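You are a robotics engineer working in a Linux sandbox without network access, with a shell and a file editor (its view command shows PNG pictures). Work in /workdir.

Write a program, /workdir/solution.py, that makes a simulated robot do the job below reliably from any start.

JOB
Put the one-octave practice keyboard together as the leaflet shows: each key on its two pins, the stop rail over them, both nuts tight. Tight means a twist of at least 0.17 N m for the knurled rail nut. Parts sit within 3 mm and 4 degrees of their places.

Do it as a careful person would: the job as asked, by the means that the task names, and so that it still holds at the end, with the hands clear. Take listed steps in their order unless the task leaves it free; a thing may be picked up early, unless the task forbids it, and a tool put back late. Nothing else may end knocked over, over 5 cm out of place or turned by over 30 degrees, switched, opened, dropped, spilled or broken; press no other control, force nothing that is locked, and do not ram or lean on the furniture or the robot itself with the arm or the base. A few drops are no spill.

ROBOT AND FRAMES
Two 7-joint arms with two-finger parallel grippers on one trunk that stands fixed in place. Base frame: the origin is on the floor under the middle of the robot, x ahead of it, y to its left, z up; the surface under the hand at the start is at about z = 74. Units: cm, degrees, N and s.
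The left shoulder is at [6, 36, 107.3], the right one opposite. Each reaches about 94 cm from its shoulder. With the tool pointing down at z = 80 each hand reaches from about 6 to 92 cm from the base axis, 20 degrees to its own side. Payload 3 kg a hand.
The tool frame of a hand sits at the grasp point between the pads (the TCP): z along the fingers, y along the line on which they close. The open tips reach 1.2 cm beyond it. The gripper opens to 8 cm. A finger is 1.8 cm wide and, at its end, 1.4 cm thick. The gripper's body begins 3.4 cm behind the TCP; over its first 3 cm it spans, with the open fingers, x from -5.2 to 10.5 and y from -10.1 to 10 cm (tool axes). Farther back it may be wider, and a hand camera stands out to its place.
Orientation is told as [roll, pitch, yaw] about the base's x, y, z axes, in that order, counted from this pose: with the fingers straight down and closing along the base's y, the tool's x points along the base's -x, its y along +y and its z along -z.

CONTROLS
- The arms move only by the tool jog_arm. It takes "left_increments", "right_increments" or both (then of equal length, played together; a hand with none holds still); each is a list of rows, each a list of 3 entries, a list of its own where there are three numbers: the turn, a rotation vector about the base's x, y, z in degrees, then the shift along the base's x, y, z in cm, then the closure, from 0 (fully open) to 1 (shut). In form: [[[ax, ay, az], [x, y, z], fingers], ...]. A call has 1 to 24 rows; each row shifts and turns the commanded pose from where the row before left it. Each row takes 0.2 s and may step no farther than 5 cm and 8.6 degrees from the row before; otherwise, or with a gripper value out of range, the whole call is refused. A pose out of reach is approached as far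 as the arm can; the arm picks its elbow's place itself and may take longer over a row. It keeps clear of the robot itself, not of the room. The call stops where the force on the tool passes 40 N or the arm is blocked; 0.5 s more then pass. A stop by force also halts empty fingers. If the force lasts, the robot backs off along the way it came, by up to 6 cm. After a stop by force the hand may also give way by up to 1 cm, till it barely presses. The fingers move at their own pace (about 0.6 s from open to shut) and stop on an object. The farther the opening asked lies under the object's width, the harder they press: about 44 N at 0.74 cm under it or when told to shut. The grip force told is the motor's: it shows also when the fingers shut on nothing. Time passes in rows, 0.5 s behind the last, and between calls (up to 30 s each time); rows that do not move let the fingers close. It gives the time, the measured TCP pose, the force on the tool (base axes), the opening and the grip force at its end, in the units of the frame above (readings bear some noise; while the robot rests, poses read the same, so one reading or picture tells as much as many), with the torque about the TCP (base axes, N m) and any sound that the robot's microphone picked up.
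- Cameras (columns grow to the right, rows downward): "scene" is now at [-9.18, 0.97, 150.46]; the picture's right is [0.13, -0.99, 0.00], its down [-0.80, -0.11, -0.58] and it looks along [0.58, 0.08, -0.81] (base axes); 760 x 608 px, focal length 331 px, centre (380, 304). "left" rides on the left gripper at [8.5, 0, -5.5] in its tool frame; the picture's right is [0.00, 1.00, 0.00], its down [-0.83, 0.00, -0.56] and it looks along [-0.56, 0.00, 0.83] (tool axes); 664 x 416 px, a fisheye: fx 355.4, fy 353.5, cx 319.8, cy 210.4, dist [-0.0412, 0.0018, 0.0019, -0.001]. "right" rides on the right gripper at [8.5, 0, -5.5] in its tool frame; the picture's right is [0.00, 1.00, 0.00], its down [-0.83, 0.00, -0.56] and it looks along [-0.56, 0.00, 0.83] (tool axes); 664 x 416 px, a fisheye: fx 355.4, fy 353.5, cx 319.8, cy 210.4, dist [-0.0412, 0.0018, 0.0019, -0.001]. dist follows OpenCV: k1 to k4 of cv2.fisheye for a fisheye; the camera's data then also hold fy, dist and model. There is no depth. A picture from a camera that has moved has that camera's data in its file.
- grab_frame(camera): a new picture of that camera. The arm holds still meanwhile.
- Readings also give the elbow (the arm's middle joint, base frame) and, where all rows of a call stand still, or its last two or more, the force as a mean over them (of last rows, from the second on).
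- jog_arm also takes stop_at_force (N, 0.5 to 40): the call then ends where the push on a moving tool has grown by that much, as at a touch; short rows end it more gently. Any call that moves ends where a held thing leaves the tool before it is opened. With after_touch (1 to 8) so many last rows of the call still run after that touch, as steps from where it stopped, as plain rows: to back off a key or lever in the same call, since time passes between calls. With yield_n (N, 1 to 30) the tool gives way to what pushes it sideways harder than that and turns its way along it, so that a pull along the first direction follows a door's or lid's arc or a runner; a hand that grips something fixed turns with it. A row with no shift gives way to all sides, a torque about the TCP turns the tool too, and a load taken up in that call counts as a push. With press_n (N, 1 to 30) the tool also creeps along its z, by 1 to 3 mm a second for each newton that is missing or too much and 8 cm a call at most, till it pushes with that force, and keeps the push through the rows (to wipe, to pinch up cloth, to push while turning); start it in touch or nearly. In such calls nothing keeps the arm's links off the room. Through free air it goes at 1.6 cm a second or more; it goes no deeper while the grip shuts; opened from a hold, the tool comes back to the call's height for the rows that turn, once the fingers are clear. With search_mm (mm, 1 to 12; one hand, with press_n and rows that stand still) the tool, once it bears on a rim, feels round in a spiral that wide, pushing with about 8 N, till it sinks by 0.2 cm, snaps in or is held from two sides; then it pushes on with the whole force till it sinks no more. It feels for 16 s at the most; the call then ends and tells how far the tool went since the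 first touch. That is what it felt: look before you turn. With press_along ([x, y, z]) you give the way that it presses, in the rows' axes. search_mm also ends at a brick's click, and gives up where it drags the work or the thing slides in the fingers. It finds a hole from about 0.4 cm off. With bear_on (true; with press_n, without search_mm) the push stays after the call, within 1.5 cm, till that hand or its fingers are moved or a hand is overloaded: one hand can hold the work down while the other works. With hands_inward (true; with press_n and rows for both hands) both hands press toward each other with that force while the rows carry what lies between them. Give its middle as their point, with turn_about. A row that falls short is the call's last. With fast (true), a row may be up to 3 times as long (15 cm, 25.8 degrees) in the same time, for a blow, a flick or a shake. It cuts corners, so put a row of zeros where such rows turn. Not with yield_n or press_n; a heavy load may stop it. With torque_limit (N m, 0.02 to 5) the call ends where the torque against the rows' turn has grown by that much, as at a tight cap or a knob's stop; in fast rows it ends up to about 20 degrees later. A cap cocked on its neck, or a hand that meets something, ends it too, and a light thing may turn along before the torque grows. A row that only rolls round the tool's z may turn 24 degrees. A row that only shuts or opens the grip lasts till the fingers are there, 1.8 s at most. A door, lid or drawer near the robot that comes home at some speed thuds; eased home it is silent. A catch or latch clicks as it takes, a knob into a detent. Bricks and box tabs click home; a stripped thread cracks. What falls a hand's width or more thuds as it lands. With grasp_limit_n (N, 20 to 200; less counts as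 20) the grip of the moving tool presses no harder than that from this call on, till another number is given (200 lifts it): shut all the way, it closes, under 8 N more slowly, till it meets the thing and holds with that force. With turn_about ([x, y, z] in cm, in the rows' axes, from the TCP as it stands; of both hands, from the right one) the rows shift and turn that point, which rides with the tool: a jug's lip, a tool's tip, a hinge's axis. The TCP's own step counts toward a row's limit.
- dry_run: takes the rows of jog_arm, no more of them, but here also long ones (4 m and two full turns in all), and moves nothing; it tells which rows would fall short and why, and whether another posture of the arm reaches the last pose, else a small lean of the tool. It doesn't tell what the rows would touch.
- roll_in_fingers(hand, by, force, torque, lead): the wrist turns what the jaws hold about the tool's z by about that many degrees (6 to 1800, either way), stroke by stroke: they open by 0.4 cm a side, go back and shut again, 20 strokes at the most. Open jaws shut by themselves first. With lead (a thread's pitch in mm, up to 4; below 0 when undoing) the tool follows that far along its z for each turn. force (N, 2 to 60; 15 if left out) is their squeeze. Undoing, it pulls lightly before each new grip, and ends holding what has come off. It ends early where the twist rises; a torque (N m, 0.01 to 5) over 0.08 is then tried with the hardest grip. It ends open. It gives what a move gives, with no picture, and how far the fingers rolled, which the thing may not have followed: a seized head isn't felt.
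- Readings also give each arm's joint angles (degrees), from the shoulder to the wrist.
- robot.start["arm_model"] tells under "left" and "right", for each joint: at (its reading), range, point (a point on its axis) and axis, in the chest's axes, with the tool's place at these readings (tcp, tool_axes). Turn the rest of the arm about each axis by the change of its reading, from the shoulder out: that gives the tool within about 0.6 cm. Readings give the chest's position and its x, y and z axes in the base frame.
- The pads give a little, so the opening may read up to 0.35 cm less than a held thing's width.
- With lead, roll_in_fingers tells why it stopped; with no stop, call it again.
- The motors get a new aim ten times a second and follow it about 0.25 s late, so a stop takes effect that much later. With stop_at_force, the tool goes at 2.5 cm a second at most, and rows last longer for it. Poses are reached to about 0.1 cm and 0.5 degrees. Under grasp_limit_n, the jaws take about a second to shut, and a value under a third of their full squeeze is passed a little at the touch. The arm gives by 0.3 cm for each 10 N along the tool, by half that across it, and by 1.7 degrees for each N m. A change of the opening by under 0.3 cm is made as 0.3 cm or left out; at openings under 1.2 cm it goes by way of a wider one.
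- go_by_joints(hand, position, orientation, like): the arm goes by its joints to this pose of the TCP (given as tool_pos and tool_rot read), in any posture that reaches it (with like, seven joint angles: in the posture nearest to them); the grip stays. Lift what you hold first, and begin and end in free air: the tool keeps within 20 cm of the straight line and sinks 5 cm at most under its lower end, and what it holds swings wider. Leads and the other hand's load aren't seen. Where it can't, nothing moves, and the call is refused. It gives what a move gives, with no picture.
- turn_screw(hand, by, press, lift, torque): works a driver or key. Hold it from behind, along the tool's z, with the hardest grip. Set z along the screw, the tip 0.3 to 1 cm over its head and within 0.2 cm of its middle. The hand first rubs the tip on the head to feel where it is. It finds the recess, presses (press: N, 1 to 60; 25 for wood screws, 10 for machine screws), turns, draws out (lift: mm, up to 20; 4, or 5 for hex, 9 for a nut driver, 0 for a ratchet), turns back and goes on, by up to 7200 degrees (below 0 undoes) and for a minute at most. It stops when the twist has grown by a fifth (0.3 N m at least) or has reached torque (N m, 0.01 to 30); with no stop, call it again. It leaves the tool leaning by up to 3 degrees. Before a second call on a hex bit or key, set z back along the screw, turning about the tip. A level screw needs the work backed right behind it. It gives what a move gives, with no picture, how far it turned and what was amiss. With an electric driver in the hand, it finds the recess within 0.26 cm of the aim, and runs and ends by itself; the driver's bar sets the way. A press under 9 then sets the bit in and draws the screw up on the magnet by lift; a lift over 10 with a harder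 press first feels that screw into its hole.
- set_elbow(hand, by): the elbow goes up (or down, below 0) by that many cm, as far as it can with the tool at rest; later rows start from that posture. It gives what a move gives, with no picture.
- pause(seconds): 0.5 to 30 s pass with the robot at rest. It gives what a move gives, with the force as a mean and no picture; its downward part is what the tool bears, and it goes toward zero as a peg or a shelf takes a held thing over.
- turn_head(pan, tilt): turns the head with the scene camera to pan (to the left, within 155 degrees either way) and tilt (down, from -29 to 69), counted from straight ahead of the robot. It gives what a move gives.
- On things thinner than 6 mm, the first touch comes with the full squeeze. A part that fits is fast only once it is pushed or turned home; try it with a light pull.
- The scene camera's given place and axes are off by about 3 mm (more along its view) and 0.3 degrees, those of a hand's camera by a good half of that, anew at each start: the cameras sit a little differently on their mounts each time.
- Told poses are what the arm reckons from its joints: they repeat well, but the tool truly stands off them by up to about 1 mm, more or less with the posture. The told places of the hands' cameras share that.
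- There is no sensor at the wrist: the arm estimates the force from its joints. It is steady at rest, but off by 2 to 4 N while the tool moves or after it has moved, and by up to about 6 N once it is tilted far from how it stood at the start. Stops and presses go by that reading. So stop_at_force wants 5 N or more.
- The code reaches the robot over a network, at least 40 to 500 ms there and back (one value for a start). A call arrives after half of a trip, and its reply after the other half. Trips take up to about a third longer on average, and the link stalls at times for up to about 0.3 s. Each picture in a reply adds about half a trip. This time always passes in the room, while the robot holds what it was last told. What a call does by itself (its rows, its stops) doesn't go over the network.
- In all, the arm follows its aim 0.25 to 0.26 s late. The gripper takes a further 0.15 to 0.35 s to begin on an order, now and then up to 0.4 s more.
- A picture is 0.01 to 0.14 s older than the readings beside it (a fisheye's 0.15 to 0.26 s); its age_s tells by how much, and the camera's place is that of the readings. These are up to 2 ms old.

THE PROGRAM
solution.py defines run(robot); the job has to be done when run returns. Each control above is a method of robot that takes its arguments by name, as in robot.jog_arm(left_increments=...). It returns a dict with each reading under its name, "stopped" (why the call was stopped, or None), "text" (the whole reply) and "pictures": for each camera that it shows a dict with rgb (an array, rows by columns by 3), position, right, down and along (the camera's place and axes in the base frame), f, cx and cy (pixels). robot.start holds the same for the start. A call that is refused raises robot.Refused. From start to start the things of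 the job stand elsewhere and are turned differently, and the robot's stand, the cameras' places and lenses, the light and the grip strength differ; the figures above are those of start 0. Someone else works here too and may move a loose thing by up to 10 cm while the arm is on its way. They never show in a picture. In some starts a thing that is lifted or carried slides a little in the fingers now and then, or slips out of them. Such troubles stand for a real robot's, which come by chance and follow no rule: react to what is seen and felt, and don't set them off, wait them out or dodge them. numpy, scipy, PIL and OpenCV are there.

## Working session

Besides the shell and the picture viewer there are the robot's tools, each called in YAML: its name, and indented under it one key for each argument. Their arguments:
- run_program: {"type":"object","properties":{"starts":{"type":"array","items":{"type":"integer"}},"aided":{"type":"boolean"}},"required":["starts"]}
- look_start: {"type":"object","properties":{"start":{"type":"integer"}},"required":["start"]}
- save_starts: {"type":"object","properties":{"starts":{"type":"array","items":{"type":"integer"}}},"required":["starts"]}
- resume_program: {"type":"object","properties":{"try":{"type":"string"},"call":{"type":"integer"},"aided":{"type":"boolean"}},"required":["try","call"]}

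Start 0 reads:
time: 0.0
left_tool_pos: [57.64, 31.78, 105.84]
left_tool_rot: [0.0, 0.0, 0.0]
left_wrist_force: [0.0, 0.0, 0.0]
left_torque: [0.0, 0.0, 0.0]
left_finger_gap: 8.0
left_gripper_force: 0.2
left_joint angles: [2.3, -4.2, 2.3, 125.5, 0.2, 58.8, 4.5]
left_elbow: [11.91, 35.42, 139.41]
right_tool_pos: [49.38, -16.88, 110.1]
right_tool_rot: [0.0, -0.1, 0.1]
right_wrist_force: [0.0, 0.0, 0.0]
right_torque: [0.0, 0.0, 0.0]
right_finger_gap: 8.0
right_gripper_force: 0.1
right_joint angles: [14.8, -14.1, 8.4, 129.6, 2.2, 64.3, 21.9]
right_elbow: [5.88, -34.81, 139.91]
chest position: [-0.01, -0.0, 107.32]
chest axes: [[1.0, -0.0002, 0.0], [0.0002, 1.0, 0.0], [0.0, 0.0, 1.0]]
head pan, tilt: [7.7, 54.2]
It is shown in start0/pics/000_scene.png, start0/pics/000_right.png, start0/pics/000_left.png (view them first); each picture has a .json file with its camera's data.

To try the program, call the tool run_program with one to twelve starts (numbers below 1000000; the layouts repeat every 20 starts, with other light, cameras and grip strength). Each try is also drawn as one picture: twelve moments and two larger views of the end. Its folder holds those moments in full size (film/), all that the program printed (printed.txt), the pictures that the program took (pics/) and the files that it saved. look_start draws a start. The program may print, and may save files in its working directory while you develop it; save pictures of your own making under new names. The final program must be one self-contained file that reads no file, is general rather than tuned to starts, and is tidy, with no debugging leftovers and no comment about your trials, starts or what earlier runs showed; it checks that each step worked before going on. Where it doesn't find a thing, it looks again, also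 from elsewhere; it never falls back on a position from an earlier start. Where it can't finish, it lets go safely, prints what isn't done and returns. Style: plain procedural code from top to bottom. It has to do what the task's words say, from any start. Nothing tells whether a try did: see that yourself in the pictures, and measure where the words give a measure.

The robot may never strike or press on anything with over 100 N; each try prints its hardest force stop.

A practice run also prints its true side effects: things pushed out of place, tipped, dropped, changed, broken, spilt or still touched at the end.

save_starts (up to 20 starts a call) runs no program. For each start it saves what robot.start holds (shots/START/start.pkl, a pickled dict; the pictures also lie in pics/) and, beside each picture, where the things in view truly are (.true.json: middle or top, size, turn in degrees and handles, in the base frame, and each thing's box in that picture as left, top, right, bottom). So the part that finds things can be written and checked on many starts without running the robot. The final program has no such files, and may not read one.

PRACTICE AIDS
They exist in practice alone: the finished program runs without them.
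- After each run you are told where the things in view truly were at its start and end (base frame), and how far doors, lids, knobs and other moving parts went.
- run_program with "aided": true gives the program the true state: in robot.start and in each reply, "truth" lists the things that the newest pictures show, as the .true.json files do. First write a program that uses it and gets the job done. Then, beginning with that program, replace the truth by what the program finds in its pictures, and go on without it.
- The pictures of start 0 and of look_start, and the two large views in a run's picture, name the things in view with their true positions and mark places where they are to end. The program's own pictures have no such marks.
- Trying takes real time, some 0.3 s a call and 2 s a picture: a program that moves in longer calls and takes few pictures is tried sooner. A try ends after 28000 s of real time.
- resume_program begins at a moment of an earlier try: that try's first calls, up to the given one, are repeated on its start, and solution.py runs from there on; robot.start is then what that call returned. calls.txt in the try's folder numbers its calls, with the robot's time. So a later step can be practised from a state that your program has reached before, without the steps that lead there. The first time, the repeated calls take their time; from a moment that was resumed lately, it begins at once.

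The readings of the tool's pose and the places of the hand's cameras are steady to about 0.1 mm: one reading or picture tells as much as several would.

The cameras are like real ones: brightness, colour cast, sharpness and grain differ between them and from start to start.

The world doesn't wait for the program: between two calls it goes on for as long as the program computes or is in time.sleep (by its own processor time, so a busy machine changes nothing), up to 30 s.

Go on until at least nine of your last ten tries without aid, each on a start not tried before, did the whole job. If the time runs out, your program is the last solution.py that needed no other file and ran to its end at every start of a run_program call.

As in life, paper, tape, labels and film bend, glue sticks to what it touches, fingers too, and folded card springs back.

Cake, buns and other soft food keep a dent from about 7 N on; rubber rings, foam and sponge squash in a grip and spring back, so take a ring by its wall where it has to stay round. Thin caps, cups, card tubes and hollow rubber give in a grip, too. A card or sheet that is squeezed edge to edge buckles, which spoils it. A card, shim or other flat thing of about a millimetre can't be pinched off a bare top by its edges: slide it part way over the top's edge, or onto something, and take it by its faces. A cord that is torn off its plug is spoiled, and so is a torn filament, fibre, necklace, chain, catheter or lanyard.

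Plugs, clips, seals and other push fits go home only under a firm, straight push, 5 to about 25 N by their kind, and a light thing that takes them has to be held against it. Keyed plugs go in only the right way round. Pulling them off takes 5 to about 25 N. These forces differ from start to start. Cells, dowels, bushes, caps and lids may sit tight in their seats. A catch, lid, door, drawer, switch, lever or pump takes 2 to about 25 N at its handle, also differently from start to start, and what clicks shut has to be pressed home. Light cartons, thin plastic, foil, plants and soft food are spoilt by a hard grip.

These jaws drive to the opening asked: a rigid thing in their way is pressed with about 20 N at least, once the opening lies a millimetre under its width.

```bash
cd /workdir; ls -laR . | head -50; cat start0/pics/*.json; nproc; free -g; python3 -c "import cv2, scipy, numpy; print(cv2.__version__, scipy.__version__, numpy.__version__)"
```

```text
.:
total 16
drwxr-xr-x  4 agent agent 4096 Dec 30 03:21 .
drwxr-xr-x 22 root  root  4096 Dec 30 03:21 ..
drwxr-xr-x  2 agent agent 4096 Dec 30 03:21 pics
drwxr-xr-x  3 agent agent 4096 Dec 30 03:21 start0

./pics:
total 8
drwxr-xr-x 2 agent agent 4096 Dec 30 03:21 .
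drwxr-xr-x 4 agent agent 4096 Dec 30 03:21 ..

./start0:
total 12
drwxr-xr-x 3 agent agent 4096 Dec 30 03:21 .
drwxr-xr-x 4 agent agent 4096 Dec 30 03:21 ..
drwxr-xr-x 2 agent agent 4096 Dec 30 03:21 pics

./start0/pics:
total 1352
drwxr-xr-x 2 agent agent   4096 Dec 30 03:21 .
drwxr-xr-x 3 agent agent   4096 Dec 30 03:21 ..
-rw-r--r-- 1 agent agent    271 Jan  1  1970 000_left.json
-rw-r--r-- 1 agent agent 355844 Jan  1  1970 000_left.png
-rw-r--r-- 1 agent agent    269 Jan  1  1970 000_right.json
-rw-r--r-- 1 agent agent 389315 Jan  1  1970 000_right.png
-rw-r--r-- 1 agent agent    193 Jan  1  1970 000_scene.json
-rw-r--r-- 1 agent agent 613310 Jan  1  1970 000_scene.png
{"position": [49.15, 31.82, 111.31], "right": [-0.0003, 1.0, -0.0007], "down": [0.8267, 0.0006, 0.5626], "along": [0.5626, -0.0004, -0.8267], "f": 355.4, "cx": 319.8, "cy": 210.4, "fy": 353.5, "dist": [-0.0412, 0.0018, 0.0019, -0.001], "model": "fisheye", "age_s": 0.215}{"position": [40.89, -16.86, 115.52], "right": [-0.0019, 1.0, -0.0002], "down": [0.8258, 0.0016, 0.564], "along": [0.564, 0.0009, -0.8258], "f": 355.4, "cx": 319.8, "cy": 210.4, "fy": 353.5, "dist": [-0.0412, 0.0018, 0.0019, -0.001], "model": "fisheye", "age_s": 0.249}{"position": [-9.18, 0.97, 150.46], "right": [0.1336, -0.991, 0.0], "down": [-0.804, -0.1084, -0.5847], "along": [0.5794, 0.0781, -0.8113], "f": 331.2, "cx": 380.0, "cy": 304.0, "age_s": 0.043}2
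               total        used        free      shared  buff/cache   available
Mem:               3           0           3           0           0           3
Swap:              0           0           0
4.12.0 1.16.1 2.3.5
```

View /workdir/start0/pics/000_scene.png

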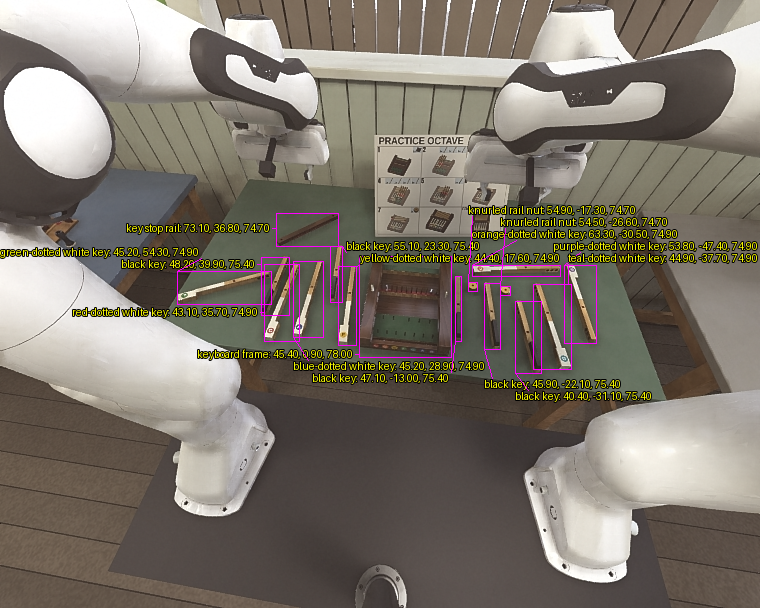

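View /workdir/start0/pics/000_right.png

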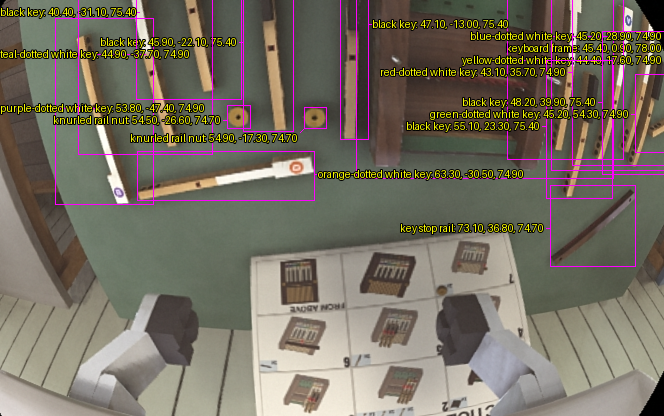

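View /workdir/start0/pics/000_left.png

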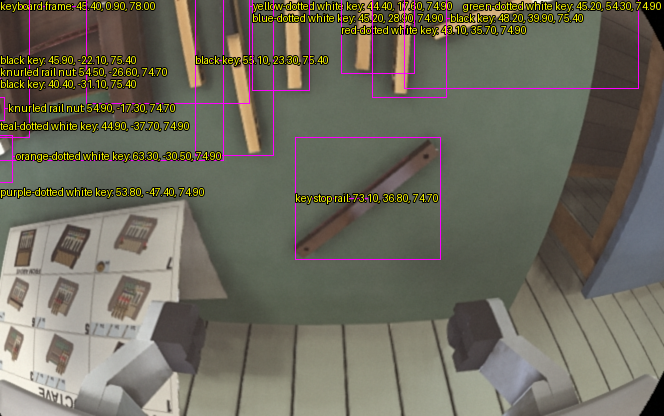

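save_starts:
  starts: [0,1,2,3,4,5,6,7,8,9,10,11,12,13,14,15,16,17,18,19]

```text
shots/0: start.pkl, pics/000_scene.true.json, pics/000_right.true.json, pics/000_left.true.json
shots/1: start.pkl, pics/000_scene.true.json, pics/000_right.true.json, pics/000_left.true.json
shots/2: start.pkl, pics/000_scene.true.json, pics/000_right.true.json, pics/000_left.true.json
shots/3: start.pkl, pics/000_scene.true.json, pics/000_right.true.json, pics/000_left.true.json
shots/4: start.pkl, pics/000_scene.true.json, pics/000_right.true.json, pics/000_left.true.json
shots/5: start.pkl, pics/000_scene.true.json, pics/000_right.true.json, pics/000_left.true.json
shots/6: start.pkl, pics/000_scene.true.json, pics/000_right.true.json, pics/000_left.true.json
shots/7: start.pkl, pics/000_scene.true.json, pics/000_right.true.json, pics/000_left.true.json
shots/8: start.pkl, pics/000_scene.true.json, pics/000_right.true.json, pics/000_left.true.json
shots/9: start.pkl, pics/000_scene.true.json, pics/000_right.true.json, pics/000_left.true.json
shots/10: start.pkl, pics/000_scene.true.json, pics/000_right.true.json, pics/000_left.true.json
shots/11: start.pkl, pics/000_scene.true.json, pics/000_right.true.json, pics/000_left.true.json
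shots/12: start.pkl, pics/000_scene.true.json, pics/000_right.true.json, pics/000_left.true.json
shots/13: start.pkl, pics/000_scene.true.json, pics/000_right.true.json, pics/000_left.true.json
shots/14: start.pkl, pics/000_scene.true.json, pics/000_right.true.json, pics/000_left.true.json
shots/15: start.pkl, pics/000_scene.true.json, pics/000_right.true.json, pics/000_left.true.json
shots/16: start.pkl, pics/000_scene.true.json, pics/000_right.true.json, pics/000_left.true.json
shots/17: start.pkl, pics/000_scene.true.json, pics/000_right.true.json, pics/000_left.true.json
shots/18: start.pkl, pics/000_scene.true.json, pics/000_right.true.json, pics/000_left.true.json
shots/19: start.pkl, pics/000_scene.true.json, pics/000_right.true.json, pics/000_left.true.json
```

```bash
cd /workdir; ls shots/0 shots/0/pics; cat shots/0/pics/000_scene.true.json; echo; python3 -c "
import pickle
s=pickle.load(open('shots/0/start.pkl','rb'))
for k,v in s.items():
    if k=='pictures':
        for c,p in v.items(): print(c,{a:(b if a!='rgb' else b.shape) for a,b in p.items()})
    else: print(k,':',v)
"
```

```text
shots/0:
pics
start.pkl

shots/0/pics:
000_left.json
000_left.png
000_left.true.json
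000_right.json
000_right.png
000_right.true.json
000_scene.json
000_scene.png
000_scene.true.json
{"time_s": 0.0, "things": [{"name": "keyboard frame", "centre": [45.4, 0.9, 78.0], "size": [22.8, 28.2, 8.1], "yaw": -89.0, "tilt": 0, "foot_top_z": [74.0, 82.1], "box": [359, 256, 451, 357]}, {"name": "yellow-dotted white key", "centre": [44.4, 17.6, 74.9], "size": [2.2, 26.0, 1.8], "yaw": -85.0, "tilt": 0, "foot_top_z": [74.0, 75.8], "box": [338, 266, 356, 345]}, {"name": "black key", "centre": [55.1, 23.3, 75.4], "size": [1.2, 20.8, 2.9], "yaw": -84.0, "tilt": 0, "foot_top_z": [74.0, 76.9], "box": [330, 246, 342, 302]}, {"name": "blue-dotted white key", "centre": [45.2, 28.9, 74.9], "size": [2.2, 26.0, 1.8], "yaw": -89.0, "tilt": 0, "foot_top_z": [74.0, 75.8], "box": [293, 261, 323, 337]}, {"name": "red-dotted white key", "centre": [43.1, 35.7, 74.9], "size": [2.2, 26.0, 1.8], "yaw": -91.0, "tilt": 0, "foot_top_z": [74.0, 75.8], "box": [264, 264, 299, 341]}, {"name": "black key", "centre": [48.2, 39.9, 75.4], "size": [1.2, 20.8, 2.9], "yaw": -90.0, "tilt": 0, "foot_top_z": [74.0, 76.9], "box": [261, 257, 289, 315]}, {"name": "green-dotted white key", "centre": [45.2, 54.3, 74.9], "size": [2.4, 26.0, 1.8], "yaw": -152.0, "tilt": 0, "foot_top_z": [74.0, 75.8], "box": [177, 271, 271, 304]}, {"name": "black key", "centre": [47.1, -13.0, 75.4], "size": [1.2, 20.8, 2.9], "yaw": -90.0, "tilt": 0, "foot_top_z": [74.0, 76.9], "box": [455, 276, 461, 341]}, {"name": "purple-dotted white key", "centre": [53.8, -47.4, 74.9], "size": [2.2, 26.0, 1.8], "yaw": 93.0, "tilt": 0, "foot_top_z": [74.0, 75.8], "box": [564, 265, 596, 343]}, {"name": "black key", "centre": [45.9, -22.1, 75.4], "size": [1.2, 20.8, 2.9], "yaw": -86.0, "tilt": 0, "foot_top_z": [74.0, 76.9], "box": [484, 283, 500, 349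]}, {"name": "orange-dotted white key", "centre": [63.3, -30.5, 74.9], "size": [2.2, 26.0, 1.8], "yaw": -171.0, "tilt": 0, "foot_top_z": [74.0, 75.8], "box": [472, 265, 560, 276]}, {"name": "black key", "centre": [40.4, -31.1, 75.4], "size": [1.2, 20.8, 2.9], "yaw": -83.0, "tilt": 0, "foot_top_z": [74.0, 76.9], "box": [515, 301, 541, 373]}, {"name": "teal-dotted white key", "centre": [44.9, -37.7, 74.9], "size": [2.2, 26.0, 1.8], "yaw": -83.0, "tilt": 0, "foot_top_z": [74.0, 75.8], "box": [533, 284, 571, 369]}, {"name": "key stop rail", "centre": [73.1, 36.8, 74.7], "size": [22.8, 1.8, 1.4], "yaw": -45.0, "tilt": 0, "foot_top_z": [74.0, 75.4], "box": [276, 213, 338, 246]}, {"name": "knurled rail nut", "centre": [54.5, -26.6, 74.7], "size": [2.5, 2.5, 1.5], "yaw": 169.0, "tilt": 0, "foot_top_z": [74.0, 75.5], "box": [500, 286, 510, 295]}, {"name": "knurled rail nut", "centre": [54.9, -17.3, 74.7], "size": [2.5, 2.5, 1.5], "yaw": 33.0, "tilt": 0, "foot_top_z": [74.0, 75.5], "box": [468, 282, 477, 291]}]}
stopped : None
text : time: 0.0
left_tool_pos: [57.64, 31.78, 105.84]
left_tool_rot: [0.0, 0.0, 0.0]
left_wrist_force: [0.0, 0.0, 0.0]
left_torque: [0.0, 0.0, 0.0]
left_finger_gap: 8.0
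left_gripper_force: 0.2
left_joint angles: [2.3, -4.2, 2.3, 125.5, 0.2, 58.8, 4.5]
left_elbow: [11.91, 35.42, 139.41]
right_tool_pos: [49.38, -16.88, 110.1]
right_tool_rot: [0.0, -0.1, 0.1]
right_wrist_force: [0.0, 0.0, 0.0]
right_torque: [0.0, 0.0, 0.0]
right_finger_gap: 8.0
right_gripper_force: 0.1
right_joint angles: [14.8, -14.1, 8.4, 129.6, 2.2, 64.3, 21.9]
right_elbow: [5.88, -34.81, 139.91]
chest position: [-0.01, -0.0, 107.32]
chest axes: [[1.0, -0.0002, 0.0], [0.0002, 1.0, 0.0], [0.0, 0.0, 1.0]]
head pan, tilt: [7.7, 54.2]
time : 0.0
left_tool_pos : [57.64, 31.78, 105.84]
left_tool_rot : [0.0, 0.0, 0.0]
left_wrist_force : [0.0, 0.0, 0.0]
left_torque : [0.0, 0.0, 0.0]
left_finger_gap : 8.0
left_gripper_force : 0.2
left_joint angles : [2.3, -4.2, 2.3, 125.5, 0.2, 58.8, 4.5]
left_elbow : [11.91, 35.42, 139.41]
right_tool_pos : [49.38, -16.88, 110.1]
right_tool_rot : [0.0, -0.1, 0.1]
right_wrist_force : [0.0, 0.0, 0.0]
right_torque : [0.0, 0.0, 0.0]
right_finger_gap : 8.0
right_gripper_force : 0.1
right_joint angles : [14.8, -14.1, 8.4, 129.6, 2.2, 64.3, 21.9]
right_elbow : [5.88, -34.81, 139.91]
chest position : [-0.01, -0.0, 107.32]
chest axes : [[1.0, -0.0002, 0.0], [0.0002, 1.0, 0.0], [0.0, 0.0, 1.0]]
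head pan, tilt : [7.7, 54.2]
scene {'position': array([ -9.18,   0.97, 150.46]), 'right': array([ 0.1336, -0.991 ,  0.    ]), 'down': array([-0.804 , -0.1084, -0.5847]), 'along': array([ 0.5794,  0.0781, -0.8113]), 'f': 331.2, 'cx': 380.0, 'cy': 304.0, 'age_s': 0.043, 'rgb': (608, 760, 3)}
right {'position': array([ 40.89, -16.86, 115.52]), 'right': array([-1.9e-03,  1.0e+00, -2.0e-04]), 'down': array([0.8258, 0.0016, 0.564 ]), 'along': array([ 0.564 ,  0.0009, -0.8258]), 'f': 355.4, 'cx': 319.8, 'cy': 210.4, 'fy': 353.5, 'dist': array([-0.0412,  0.0018,  0.0019, -0.001 ]), 'model': 'fisheye', 'age_s': 0.249, 'rgb': (416, 664, 3)}
left {'position': array([ 49.15,  31.82, 111.31]), 'right': array([-3.e-04,  1.e+00, -7.e-04]), 'down': array([8.267e-01, 6.000e-04, 5.626e-01]), 'along': array([ 5.626e-01, -4.000e-04, -8.267e-01]), 'f': 355.4, 'cx': 319.8, 'cy': 210.4, 'fy': 353.5, 'dist': array([-0.0412,  0.0018,  0.0019, -0.001 ]), 'model': 'fisheye', 'age_s': 0.215, 'rgb': (416, 664, 3)}
arm_model : {'left': {'at': [2.33, -4.22, 2.27, 125.49, 0.2, 58.76, 4.5], 'range': [[-164.0, 164.0], [-99.0, 99.0], [-164.0, 164.0], [6.0, 174.0], [-164.0, 164.0], [-33.0, 179.0], [-209.0, 119.0]], 'point': [[6.0, 36.0, 0.0], [6.0, 36.0, 0.0], [3.68, 36.09, 31.51], [11.88, 35.43, 32.12], [48.87, 32.49, 19.24], [48.87, 32.49, 19.24], [57.63, 31.8, 8.54]], 'axis': [[0.0, 0.0, -1.0], [0.0407, 0.9992, 0.0], [0.0735, -0.003, -0.9973], [0.0803, 0.9968, 0.0029], [-0.8521, 0.0671, 0.5191], [0.0784, 0.9969, -0.0001], [0.0006, 0.0001, 1.0]], 'slides': [False, False, False, False, False, False, False], 'tcp': [57.63, 31.8, -1.46], 'tool_axes': [[-1.0, 0.0, 0.0006], [0.0, 1.0, -0.0001], [-0.0006, -0.0001, -1.0]]}, 'right': {'at': [14.82, -14.11, 8.39, 129.55, 2.24, 64.34, 21.91], 'range': [[-164.0, 164.0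], [-99.0, 99.0], [-164.0, 164.0], [6.0, 174.0], [-164.0, 164.0], [-33.0, 179.0], [-209.0, 119.0]], 'point': [[6.0, -36.0, 0.0], [6.0, -36.0, 0.0], [-1.45, -37.97, 30.65], [5.9, -34.78, 32.64], [41.19, -20.18, 23.5], [41.19, -20.18, 23.5], [49.37, -16.88, 12.81]], 'axis': [[0.0, 0.0, 1.0], [-0.2558, 0.9667, 0.0], [-0.2356, -0.0623, 0.9698], [-0.3899, 0.9202, -0.0356], [0.8364, 0.3377, -0.4317], [-0.3745, 0.9272, -0.0004], [0.0015, 0.0002, -1.0]], 'slides': [False, False, False, False, False, False, False], 'tcp': [49.38, -16.88, 2.81], 'tool_axes': [[-1.0, -0.0015, -0.0015], [-0.0015, 1.0, 0.0002], [0.0015, 0.0002, -1.0]]}}
```

```bash
cd /workdir; python3 -c "
import json
for s in range(20):
    seen={}
    for c in ['scene','left','right']:
        for t in json.load(open(f'shots/{s}/pics/000_{c}.true.json'))['things']:
            seen[(t['name'],tuple(t['centre']))]=t
    print('START',s,len(seen))
    for (n,c),t in sorted(seen.items(), key=lambda kv:-kv[0][1][1]):
        print('  ',n[:22].ljust(22),c,t['size'],t['yaw'],t['tilt'], {k:v for k,v in t.items() if k not in ('name','centre','size','yaw','tilt','foot_top_z','box')})
" > truth_all.txt; head -130 truth_all.txt; grep -i frame truth_all.txt; cut -c1-25 truth_all.txt | sort | uniq -c | grep -v START
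```

```text
START 0 16
   green-dotted white key (45.2, 54.3, 74.9) [2.4, 26.0, 1.8] -152.0 0 {}
   black key              (48.2, 39.9, 75.4) [1.2, 20.8, 2.9] -90.0 0 {}
   key stop rail          (73.1, 36.8, 74.7) [22.8, 1.8, 1.4] -45.0 0 {}
   red-dotted white key   (43.1, 35.7, 74.9) [2.2, 26.0, 1.8] -91.0 0 {}
   blue-dotted white key  (45.2, 28.9, 74.9) [2.2, 26.0, 1.8] -89.0 0 {}
   black key              (55.1, 23.3, 75.4) [1.2, 20.8, 2.9] -84.0 0 {}
   yellow-dotted white ke (44.4, 17.6, 74.9) [2.2, 26.0, 1.8] -85.0 0 {}
   keyboard frame         (45.4, 0.9, 78.0) [22.8, 28.2, 8.1] -89.0 0 {}
   black key              (47.1, -13.0, 75.4) [1.2, 20.8, 2.9] -90.0 0 {}
   knurled rail nut       (54.9, -17.3, 74.7) [2.5, 2.5, 1.5] 33.0 0 {}
   black key              (45.9, -22.1, 75.4) [1.2, 20.8, 2.9] -86.0 0 {}
   knurled rail nut       (54.5, -26.6, 74.7) [2.5, 2.5, 1.5] 169.0 0 {}
   orange-dotted white ke (63.3, -30.5, 74.9) [2.2, 26.0, 1.8] -171.0 0 {}
   black key              (40.4, -31.1, 75.4) [1.2, 20.8, 2.9] -83.0 0 {}
   teal-dotted white key  (44.9, -37.7, 74.9) [2.2, 26.0, 1.8] -83.0 0 {}
   purple-dotted white ke (53.8, -47.4, 74.9) [2.2, 26.0, 1.8] 93.0 0 {}
START 1 16
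   green-dotted white key (53.7, 53.3, 74.9) [2.4, 26.0, 1.8] -136.0 0 {}
   black key              (45.0, 40.3, 75.4) [1.2, 20.8, 2.9] -92.0 0 {}
   red-dotted white key   (46.9, 33.1, 74.9) [2.2, 26.0, 1.8] -95.0 0 {}
   key stop rail          (68.1, 29.1, 74.7) [22.8, 1.8, 1.4] 92.0 0 {}
   blue-dotted white key  (50.8, 26.5, 74.9) [2.2, 26.0, 1.8] -97.0 0 {}
   black key              (76.1, 21.1, 75.4) [1.2, 20.8, 2.9] 159.0 0 {}
   yellow-dotted white ke (49.0, 19.4, 74.9) [2.2, 26.0, 1.8] -86.0 0 {}
   keyboard frame         (53.7, 3.0, 78.0) [22.8, 28.2, 8.1] 87.0 0 {}
   knurled rail nut       (72.8, -2.4, 74.7) [2.5, 2.5, 1.5] -80.0 0 {}
   black key              (44.2, -13.6, 75.4) [1.2, 20.8, 2.9] -95.0 0 {}
   purple-dotted white ke (65.2, -19.0, 74.9) [2.2, 26.0, 1.8] 93.0 0 {}
   black key              (50.1, -24.8, 75.4) [1.2, 20.8, 2.9] -88.0 0 {}
   orange-dotted white ke (50.6, -29.1, 74.9) [2.2, 26.0, 1.8] -90.0 0 {}
   black key              (44.1, -34.7, 75.4) [1.2, 20.8, 2.9] 89.0 0 {}
   knurled rail nut       (70.7, -39.9, 74.7) [2.5, 2.5, 1.5] -53.0 0 {}
   teal-dotted white key  (44.5, -46.8, 74.9) [2.2, 26.0, 1.8] 47.0 0 {}
START 2 16
   key stop rail          (57.9, 42.2, 74.7) [22.8, 1.8, 1.4] 169.0 0 {}
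   green-dotted white key (49.8, 34.8, 74.9) [2.4, 26.0, 1.8] -89.0 0 {}
   black key              (52.1, 29.8, 75.4) [1.2, 20.8, 2.9] -90.0 0 {}
   red-dotted white key   (51.3, 25.7, 74.9) [2.2, 26.0, 1.8] -87.0 0 {}
   blue-dotted white key  (51.5, 19.8, 74.9) [2.2, 26.0, 1.8] -92.0 0 {}
   black key              (58.1, 13.4, 75.4) [1.2, 20.8, 2.9] -94.0 0 {}
   knurled rail nut       (74.6, 8.3, 74.7) [2.5, 2.5, 1.5] -22.0 0 {}
   yellow-dotted white ke (51.3, 7.9, 74.9) [2.2, 26.0, 1.8] -90.0 0 {}
   keyboard frame         (52.1, -8.0, 78.0) [22.8, 28.2, 8.1] -89.0 0 {}
   black key              (72.7, -17.9, 75.4) [1.2, 20.8, 2.9] 163.0 0 {}
   purple-dotted white ke (53.2, -23.9, 74.9) [2.2, 26.0, 1.8] -95.0 0 {}
   black key              (56.2, -33.6, 75.4) [1.2, 20.8, 2.9] -109.0 0 {}
   knurled rail nut       (72.7, -35.5, 74.7) [2.5, 2.5, 1.5] -12.0 0 {}
   orange-dotted white ke (51.2, -41.6, 74.9) [2.2, 26.0, 1.8] -92.0 0 {}
   teal-dotted white key  (56.6, -48.0, 74.9) [2.2, 26.0, 1.8] -86.0 0 {}
   black key              (47.0, -56.2, 75.4) [1.2, 20.8, 2.9] 72.0 0 {}
START 3 16
   green-dotted white key (52.0, 42.3, 74.9) [2.4, 26.0, 1.8] 105.0 0 {}
   black key              (52.9, 34.1, 75.4) [1.2, 20.8, 2.9] -92.0 0 {}
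   red-dotted white key   (52.3, 25.4, 74.9) [2.2, 26.0, 1.8] -89.0 0 {}
   key stop rail          (72.8, 20.7, 74.7) [22.8, 1.8, 1.4] -88.0 0 {}
   blue-dotted white key  (55.7, 19.0, 74.9) [2.2, 26.0, 1.8] -96.0 0 {}
   black key              (57.6, 13.4, 75.4) [1.2, 20.8, 2.9] -91.0 0 {}
   yellow-dotted white ke (78.6, 10.8, 74.9) [2.2, 26.0, 1.8] -179.0 0 {}
   keyboard frame         (53.3, -5.9, 78.0) [22.8, 28.2, 8.1] -89.0 0 {}
   knurled rail nut       (77.6, -9.7, 74.7) [2.5, 2.5, 1.5] 90.0 0 {}
   purple-dotted white ke (64.6, -23.5, 74.9) [2.2, 26.0, 1.8] -88.0 0 {}
   black key              (66.6, -30.1, 75.4) [1.2, 20.8, 2.9] -102.0 0 {}
   orange-dotted white ke (58.2, -40.0, 74.9) [2.2, 26.0, 1.8] -101.0 0 {}
   black key              (57.8, -46.0, 75.4) [1.2, 20.8, 2.9] 89.0 0 {}
   knurled rail nut       (82.8, -46.4, 74.7) [2.5, 2.5, 1.5] 180.0 0 {}
   teal-dotted white key  (54.5, -49.3, 74.9) [2.2, 26.0, 1.8] -90.0 0 {}
   black key              (59.8, -54.3, 75.4) [1.2, 20.8, 2.9] 93.0 0 {}
START 4 16
   key stop rail          (68.9, 60.0, 74.7) [22.8, 1.8, 1.4] -177.0 0 {}
   green-dotted white key (60.6, 54.2, 74.9) [2.4, 26.0, 1.8] 87.0 0 {}
   black key              (60.2, 49.0, 75.4) [1.2, 20.8, 2.9] -90.0 0 {}
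   red-dotted white key   (56.6, 45.0, 74.9) [2.2, 26.0, 1.8] -90.0 0 {}
   blue-dotted white key  (58.6, 39.7, 74.9) [2.2, 26.0, 1.8] -87.0 0 {}
   black key              (84.6, 38.8, 75.4) [1.2, 20.8, 2.9] 2.0 0 {}
   yellow-dotted white ke (66.0, 31.9, 74.9) [2.2, 26.0, 1.8] -75.0 0 {}
   keyboard frame         (61.6, 13.9, 78.0) [22.8, 28.2, 8.1] -90.0 0 {}
   knurled rail nut       (80.1, 6.8, 74.7) [2.5, 2.5, 1.5] 170.0 0 {}
   black key              (66.6, -2.6, 75.4) [1.2, 20.8, 2.9] 100.0 0 {}
   purple-dotted white ke (61.7, -8.9, 74.9) [2.2, 26.0, 1.8] -89.0 0 {}
   knurled rail nut       (85.4, -13.0, 74.7) [2.5, 2.5, 1.5] 108.0 0 {}
   black key              (68.9, -15.8, 75.4) [1.2, 20.8, 2.9] -88.0 0 {}
   orange-dotted white ke (64.6, -19.8, 74.9) [2.2, 26.0, 1.8] -89.0 0 {}
   teal-dotted white key  (62.3, -25.5, 74.9) [2.2, 26.0, 1.8] -94.0 0 {}
   black key              (68.5, -34.7, 75.4) [1.2, 20.8, 2.9] 114.0 0 {}
START 5 16
   green-dotted white key (55.7, 50.2, 74.9) [2.4, 26.0, 1.8] 68.0 0 {}
   black key              (55.1, 40.9, 75.4) [1.2, 20.8, 2.9] -96.0 0 {}
   key stop rail          (80.4, 37.1, 74.7) [22.8, 1.8, 1.4] -64.0 0 {}
   red-dotted white key   (58.0, 35.6, 74.9) [2.2, 26.0, 1.8] -92.0 0 {}
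   blue-dotted white key  (52.7, 28.0, 74.9) [2.2, 26.0, 1.8] -87.0 0 {}
   yellow-dotted white ke (53.0, 19.9, 74.9) [2.2, 26.0, 1.8] -84.0 0 {}
   black key              (80.0, 6.3, 75.4) [1.2, 20.8, 2.9] -10.0 0 {}
   keyboard frame         (54.3, 3.5, 78.0) [22.8, 28.2, 8.1] -89.0 0 {}
   knurled rail nut       (73.5, -2.1, 74.7) [2.5, 2.5, 1.5] 39.0 0 {}
   black key              (61.9, -11.5, 75.4) [1.2, 20.8, 2.9] -84.0 0 {}
   purple-dotted white ke (55.6, -17.3, 74.9) [2.2, 26.0, 1.8] -89.0 0 {}
   black key              (63.4, -23.5, 75.4) [1.2, 20.8, 2.9] -96.0 0 {}
   orange-dotted white ke (66.0, -28.7, 74.9) [2.2, 26.0, 1.8] -93.0 0 {}
   knurled rail nut       (70.4, -34.8, 74.7) [2.5, 2.5, 1.5] -107.0 0 {}
   black key              (51.3, -35.6, 75.4) [1.2, 20.8, 2.9] -95.0 0 {}
   teal-dotted white key  (60.1, -43.1, 74.9) [2.2, 26.0, 1.8] -88.0 0 {}
START 6 16
   green-dotted white key (49.7, 54.9, 74.9) [2.4, 26.0, 1.8] -163.0 0 {}
   red-dotted white key   (89.2, 39.0, 74.9) [2.2, 26.0, 1.8] 162.0 0 {}
   black key              (57.5, 39.0, 75.4) [1.2, 20.8, 2.9] -85.0 0 {}
   key stop rail          (79.5, 31.7, 74.7) [22.8, 1.8, 1.4] -89.0 0 {}
   blue-dotted white key  (52.4, 30.5, 74.9) [2.2, 26.0, 1.8] -100.0 0 {}
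   black key              (57.1, 24.2, 75.4) [1.2, 20.8, 2.9] -90.0 0 {}
   yellow-dotted white ke (56.6, 19.9, 74.9) [2.2, 26.0, 1.8] -94.0 0 {}
   keyboard frame         (56.0, 3.8, 78.0) [22.8, 28.2, 8.1] -93.0 0 {}
   knurled rail nut       (74.7, 0.2, 74.7) [2.5, 2.5, 1.5] 135.0 0 {}
   black key              (56.3, -11.7, 75.4) [1.2, 20.8, 2.9] 90.0 0 {}
   knurled rail nut       (79.6, -11.8, 74.7) [2.5, 2.5, 1.5] -15.0 0 {}
   black key              (68.2, -16.5, 75.4) [1.2, 20.8, 2.9] -90.0 0 {}
   orange-dotted white ke (55.6, -23.8, 74.9) [2.2, 26.0, 1.8] 92.0 0 {}
   black key              (51.4, -35.6, 75.4) [1.2, 20.8, 2.9] -86.0 0 {}
   purple-dotted white ke (78.6, -40.5, 74.9) [2.2, 26.0, 1.8] -22.0 0 {}
   teal-dotted white key  (59.1, -47.2, 74.9) [2.2, 26.0, 1.8] -119.0 0 {}
START 7 16
   black key              (83.0, 45.8, 75.4) [1.2, 20.8, 2.9] 115.0 0 {}
   green-dotted white key (53.0, 45.3, 74.9) [2.4, 26.0, 1.8] -96.0 0 {}
   red-dotted white key   (55.5, 39.6, 74.9) [2.2, 26.0, 1.8] -92.0 0 {}
   blue-dotted white key  (54.6, 33.5, 74.9) [2.2, 26.0, 1.8] -88.0 0 {}
   black key              (57.1, 29.2, 75.4) [1.2, 20.8, 2.9] -90.0 0 {}
   yellow-dotted white ke (54.5, 24.3, 74.9) [2.2, 26.0, 1.8] -90.0 0 {}
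   key stop rail          (73.6, 14.0, 74.7) [22.8, 1.8, 1.4] 102.0 0 {}
   keyboard frame         (53.7, 10.0, 78.0) [22.8, 28.2, 8.1] -91.0 0 {}
   knurled rail nut       (69.1, -6.8, 74.7) [2.5, 2.5, 1.5] 95.0 0 {}
   knurled rail nut       (76.7, -9.0, 74.7) [2.5, 2.5, 1.5] 7.0 0 {}
   keyboard frame         (45.4, 0.9, 78.0) [22.8, 28.2, 8.1] -89.0 0 {}
   keyboard frame         (53.7, 3.0, 78.0) [22.8, 28.2, 8.1] 87.0 0 {}
   keyboard frame         (52.1, -8.0, 78.0) [22.8, 28.2, 8.1] -89.0 0 {}
   keyboard frame         (53.3, -5.9, 78.0) [22.8, 28.2, 8.1] -89.0 0 {}
   keyboard frame         (61.6, 13.9, 78.0) [22.8, 28.2, 8.1] -90.0 0 {}
   keyboard frame         (54.3, 3.5, 78.0) [22.8, 28.2, 8.1] -89.0 0 {}
   keyboard frame         (56.0, 3.8, 78.0) [22.8, 28.2, 8.1] -93.0 0 {}
   keyboard frame         (53.7, 10.0, 78.0) [22.8, 28.2, 8.1] -91.0 0 {}
   keyboard frame         (58.3, 7.4, 78.0) [22.8, 28.2, 8.1] -92.0 0 {}
   keyboard frame         (48.7, -7.5, 78.0) [22.8, 28.2, 8.1] -86.0 0 {}
   keyboard frame         (60.0, -8.7, 78.0) [22.8, 28.2, 8.1] -88.0 0 {}
   keyboard frame         (54.5, 6.4, 78.0) [22.8, 28.2, 8.1] -96.0 0 {}
   keyboard frame         (55.1, 2.8, 78.0) [22.8, 28.2, 8.1] -85.0 0 {}
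   keyboard frame         (50.1, 13.5, 78.0) [22.8, 28.2, 8.1] -90.0 0 {}
   keyboard frame         (44.1, 9.3, 78.0) [22.8, 28.2, 8.1] -88.0 0 {}
   keyboard frame         (50.9, -1.1, 78.0) [22.8, 28.2, 8.1] -93.0 0 {}
   keyboard frame         (39.5, -2.3, 78.0) [22.8, 28.2, 8.1] -84.0 0 {}
   keyboard frame         (55.1, 3.3, 78.0) [22.8, 28.2, 8.1] -93.0 0 {}
   keyboard frame         (49.7, -1.4, 78.0) [22.8, 28.2, 8.1] -86.0 0 {}
   keyboard frame         (64.5, -7.7, 78.0) [22.8, 28.2, 8.1] 90.0 0 {}
    100    black key             
     20    blue-dotted white key 
     20    green-dotted white key
     20    key stop rail         
     20    keyboard frame        
     40    knurled rail nut      
     20    orange-dotted white ke
     20    purple-dotted white ke
     20    red-dotted white key  
     20    teal-dotted white key 
     20    yellow-dotted white ke
```

```bash
cd /workdir; mkdir -p tmp; python3 -c "
from PIL import Image
ims=[Image.open(f'shots/{s}/pics/000_scene.png').crop((100,100,700,420)) for s in range(20)]
for k in range(2):
    W=Image.new('RGB',(1800,320*4))
    for i,im in enumerate(ims[k*10:k*10+10]):
        W.paste(im,((i%3)*600,(i//3)*320))
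    W.save(f'tmp/m{k}.png')
"
```

```text
(no output)
```

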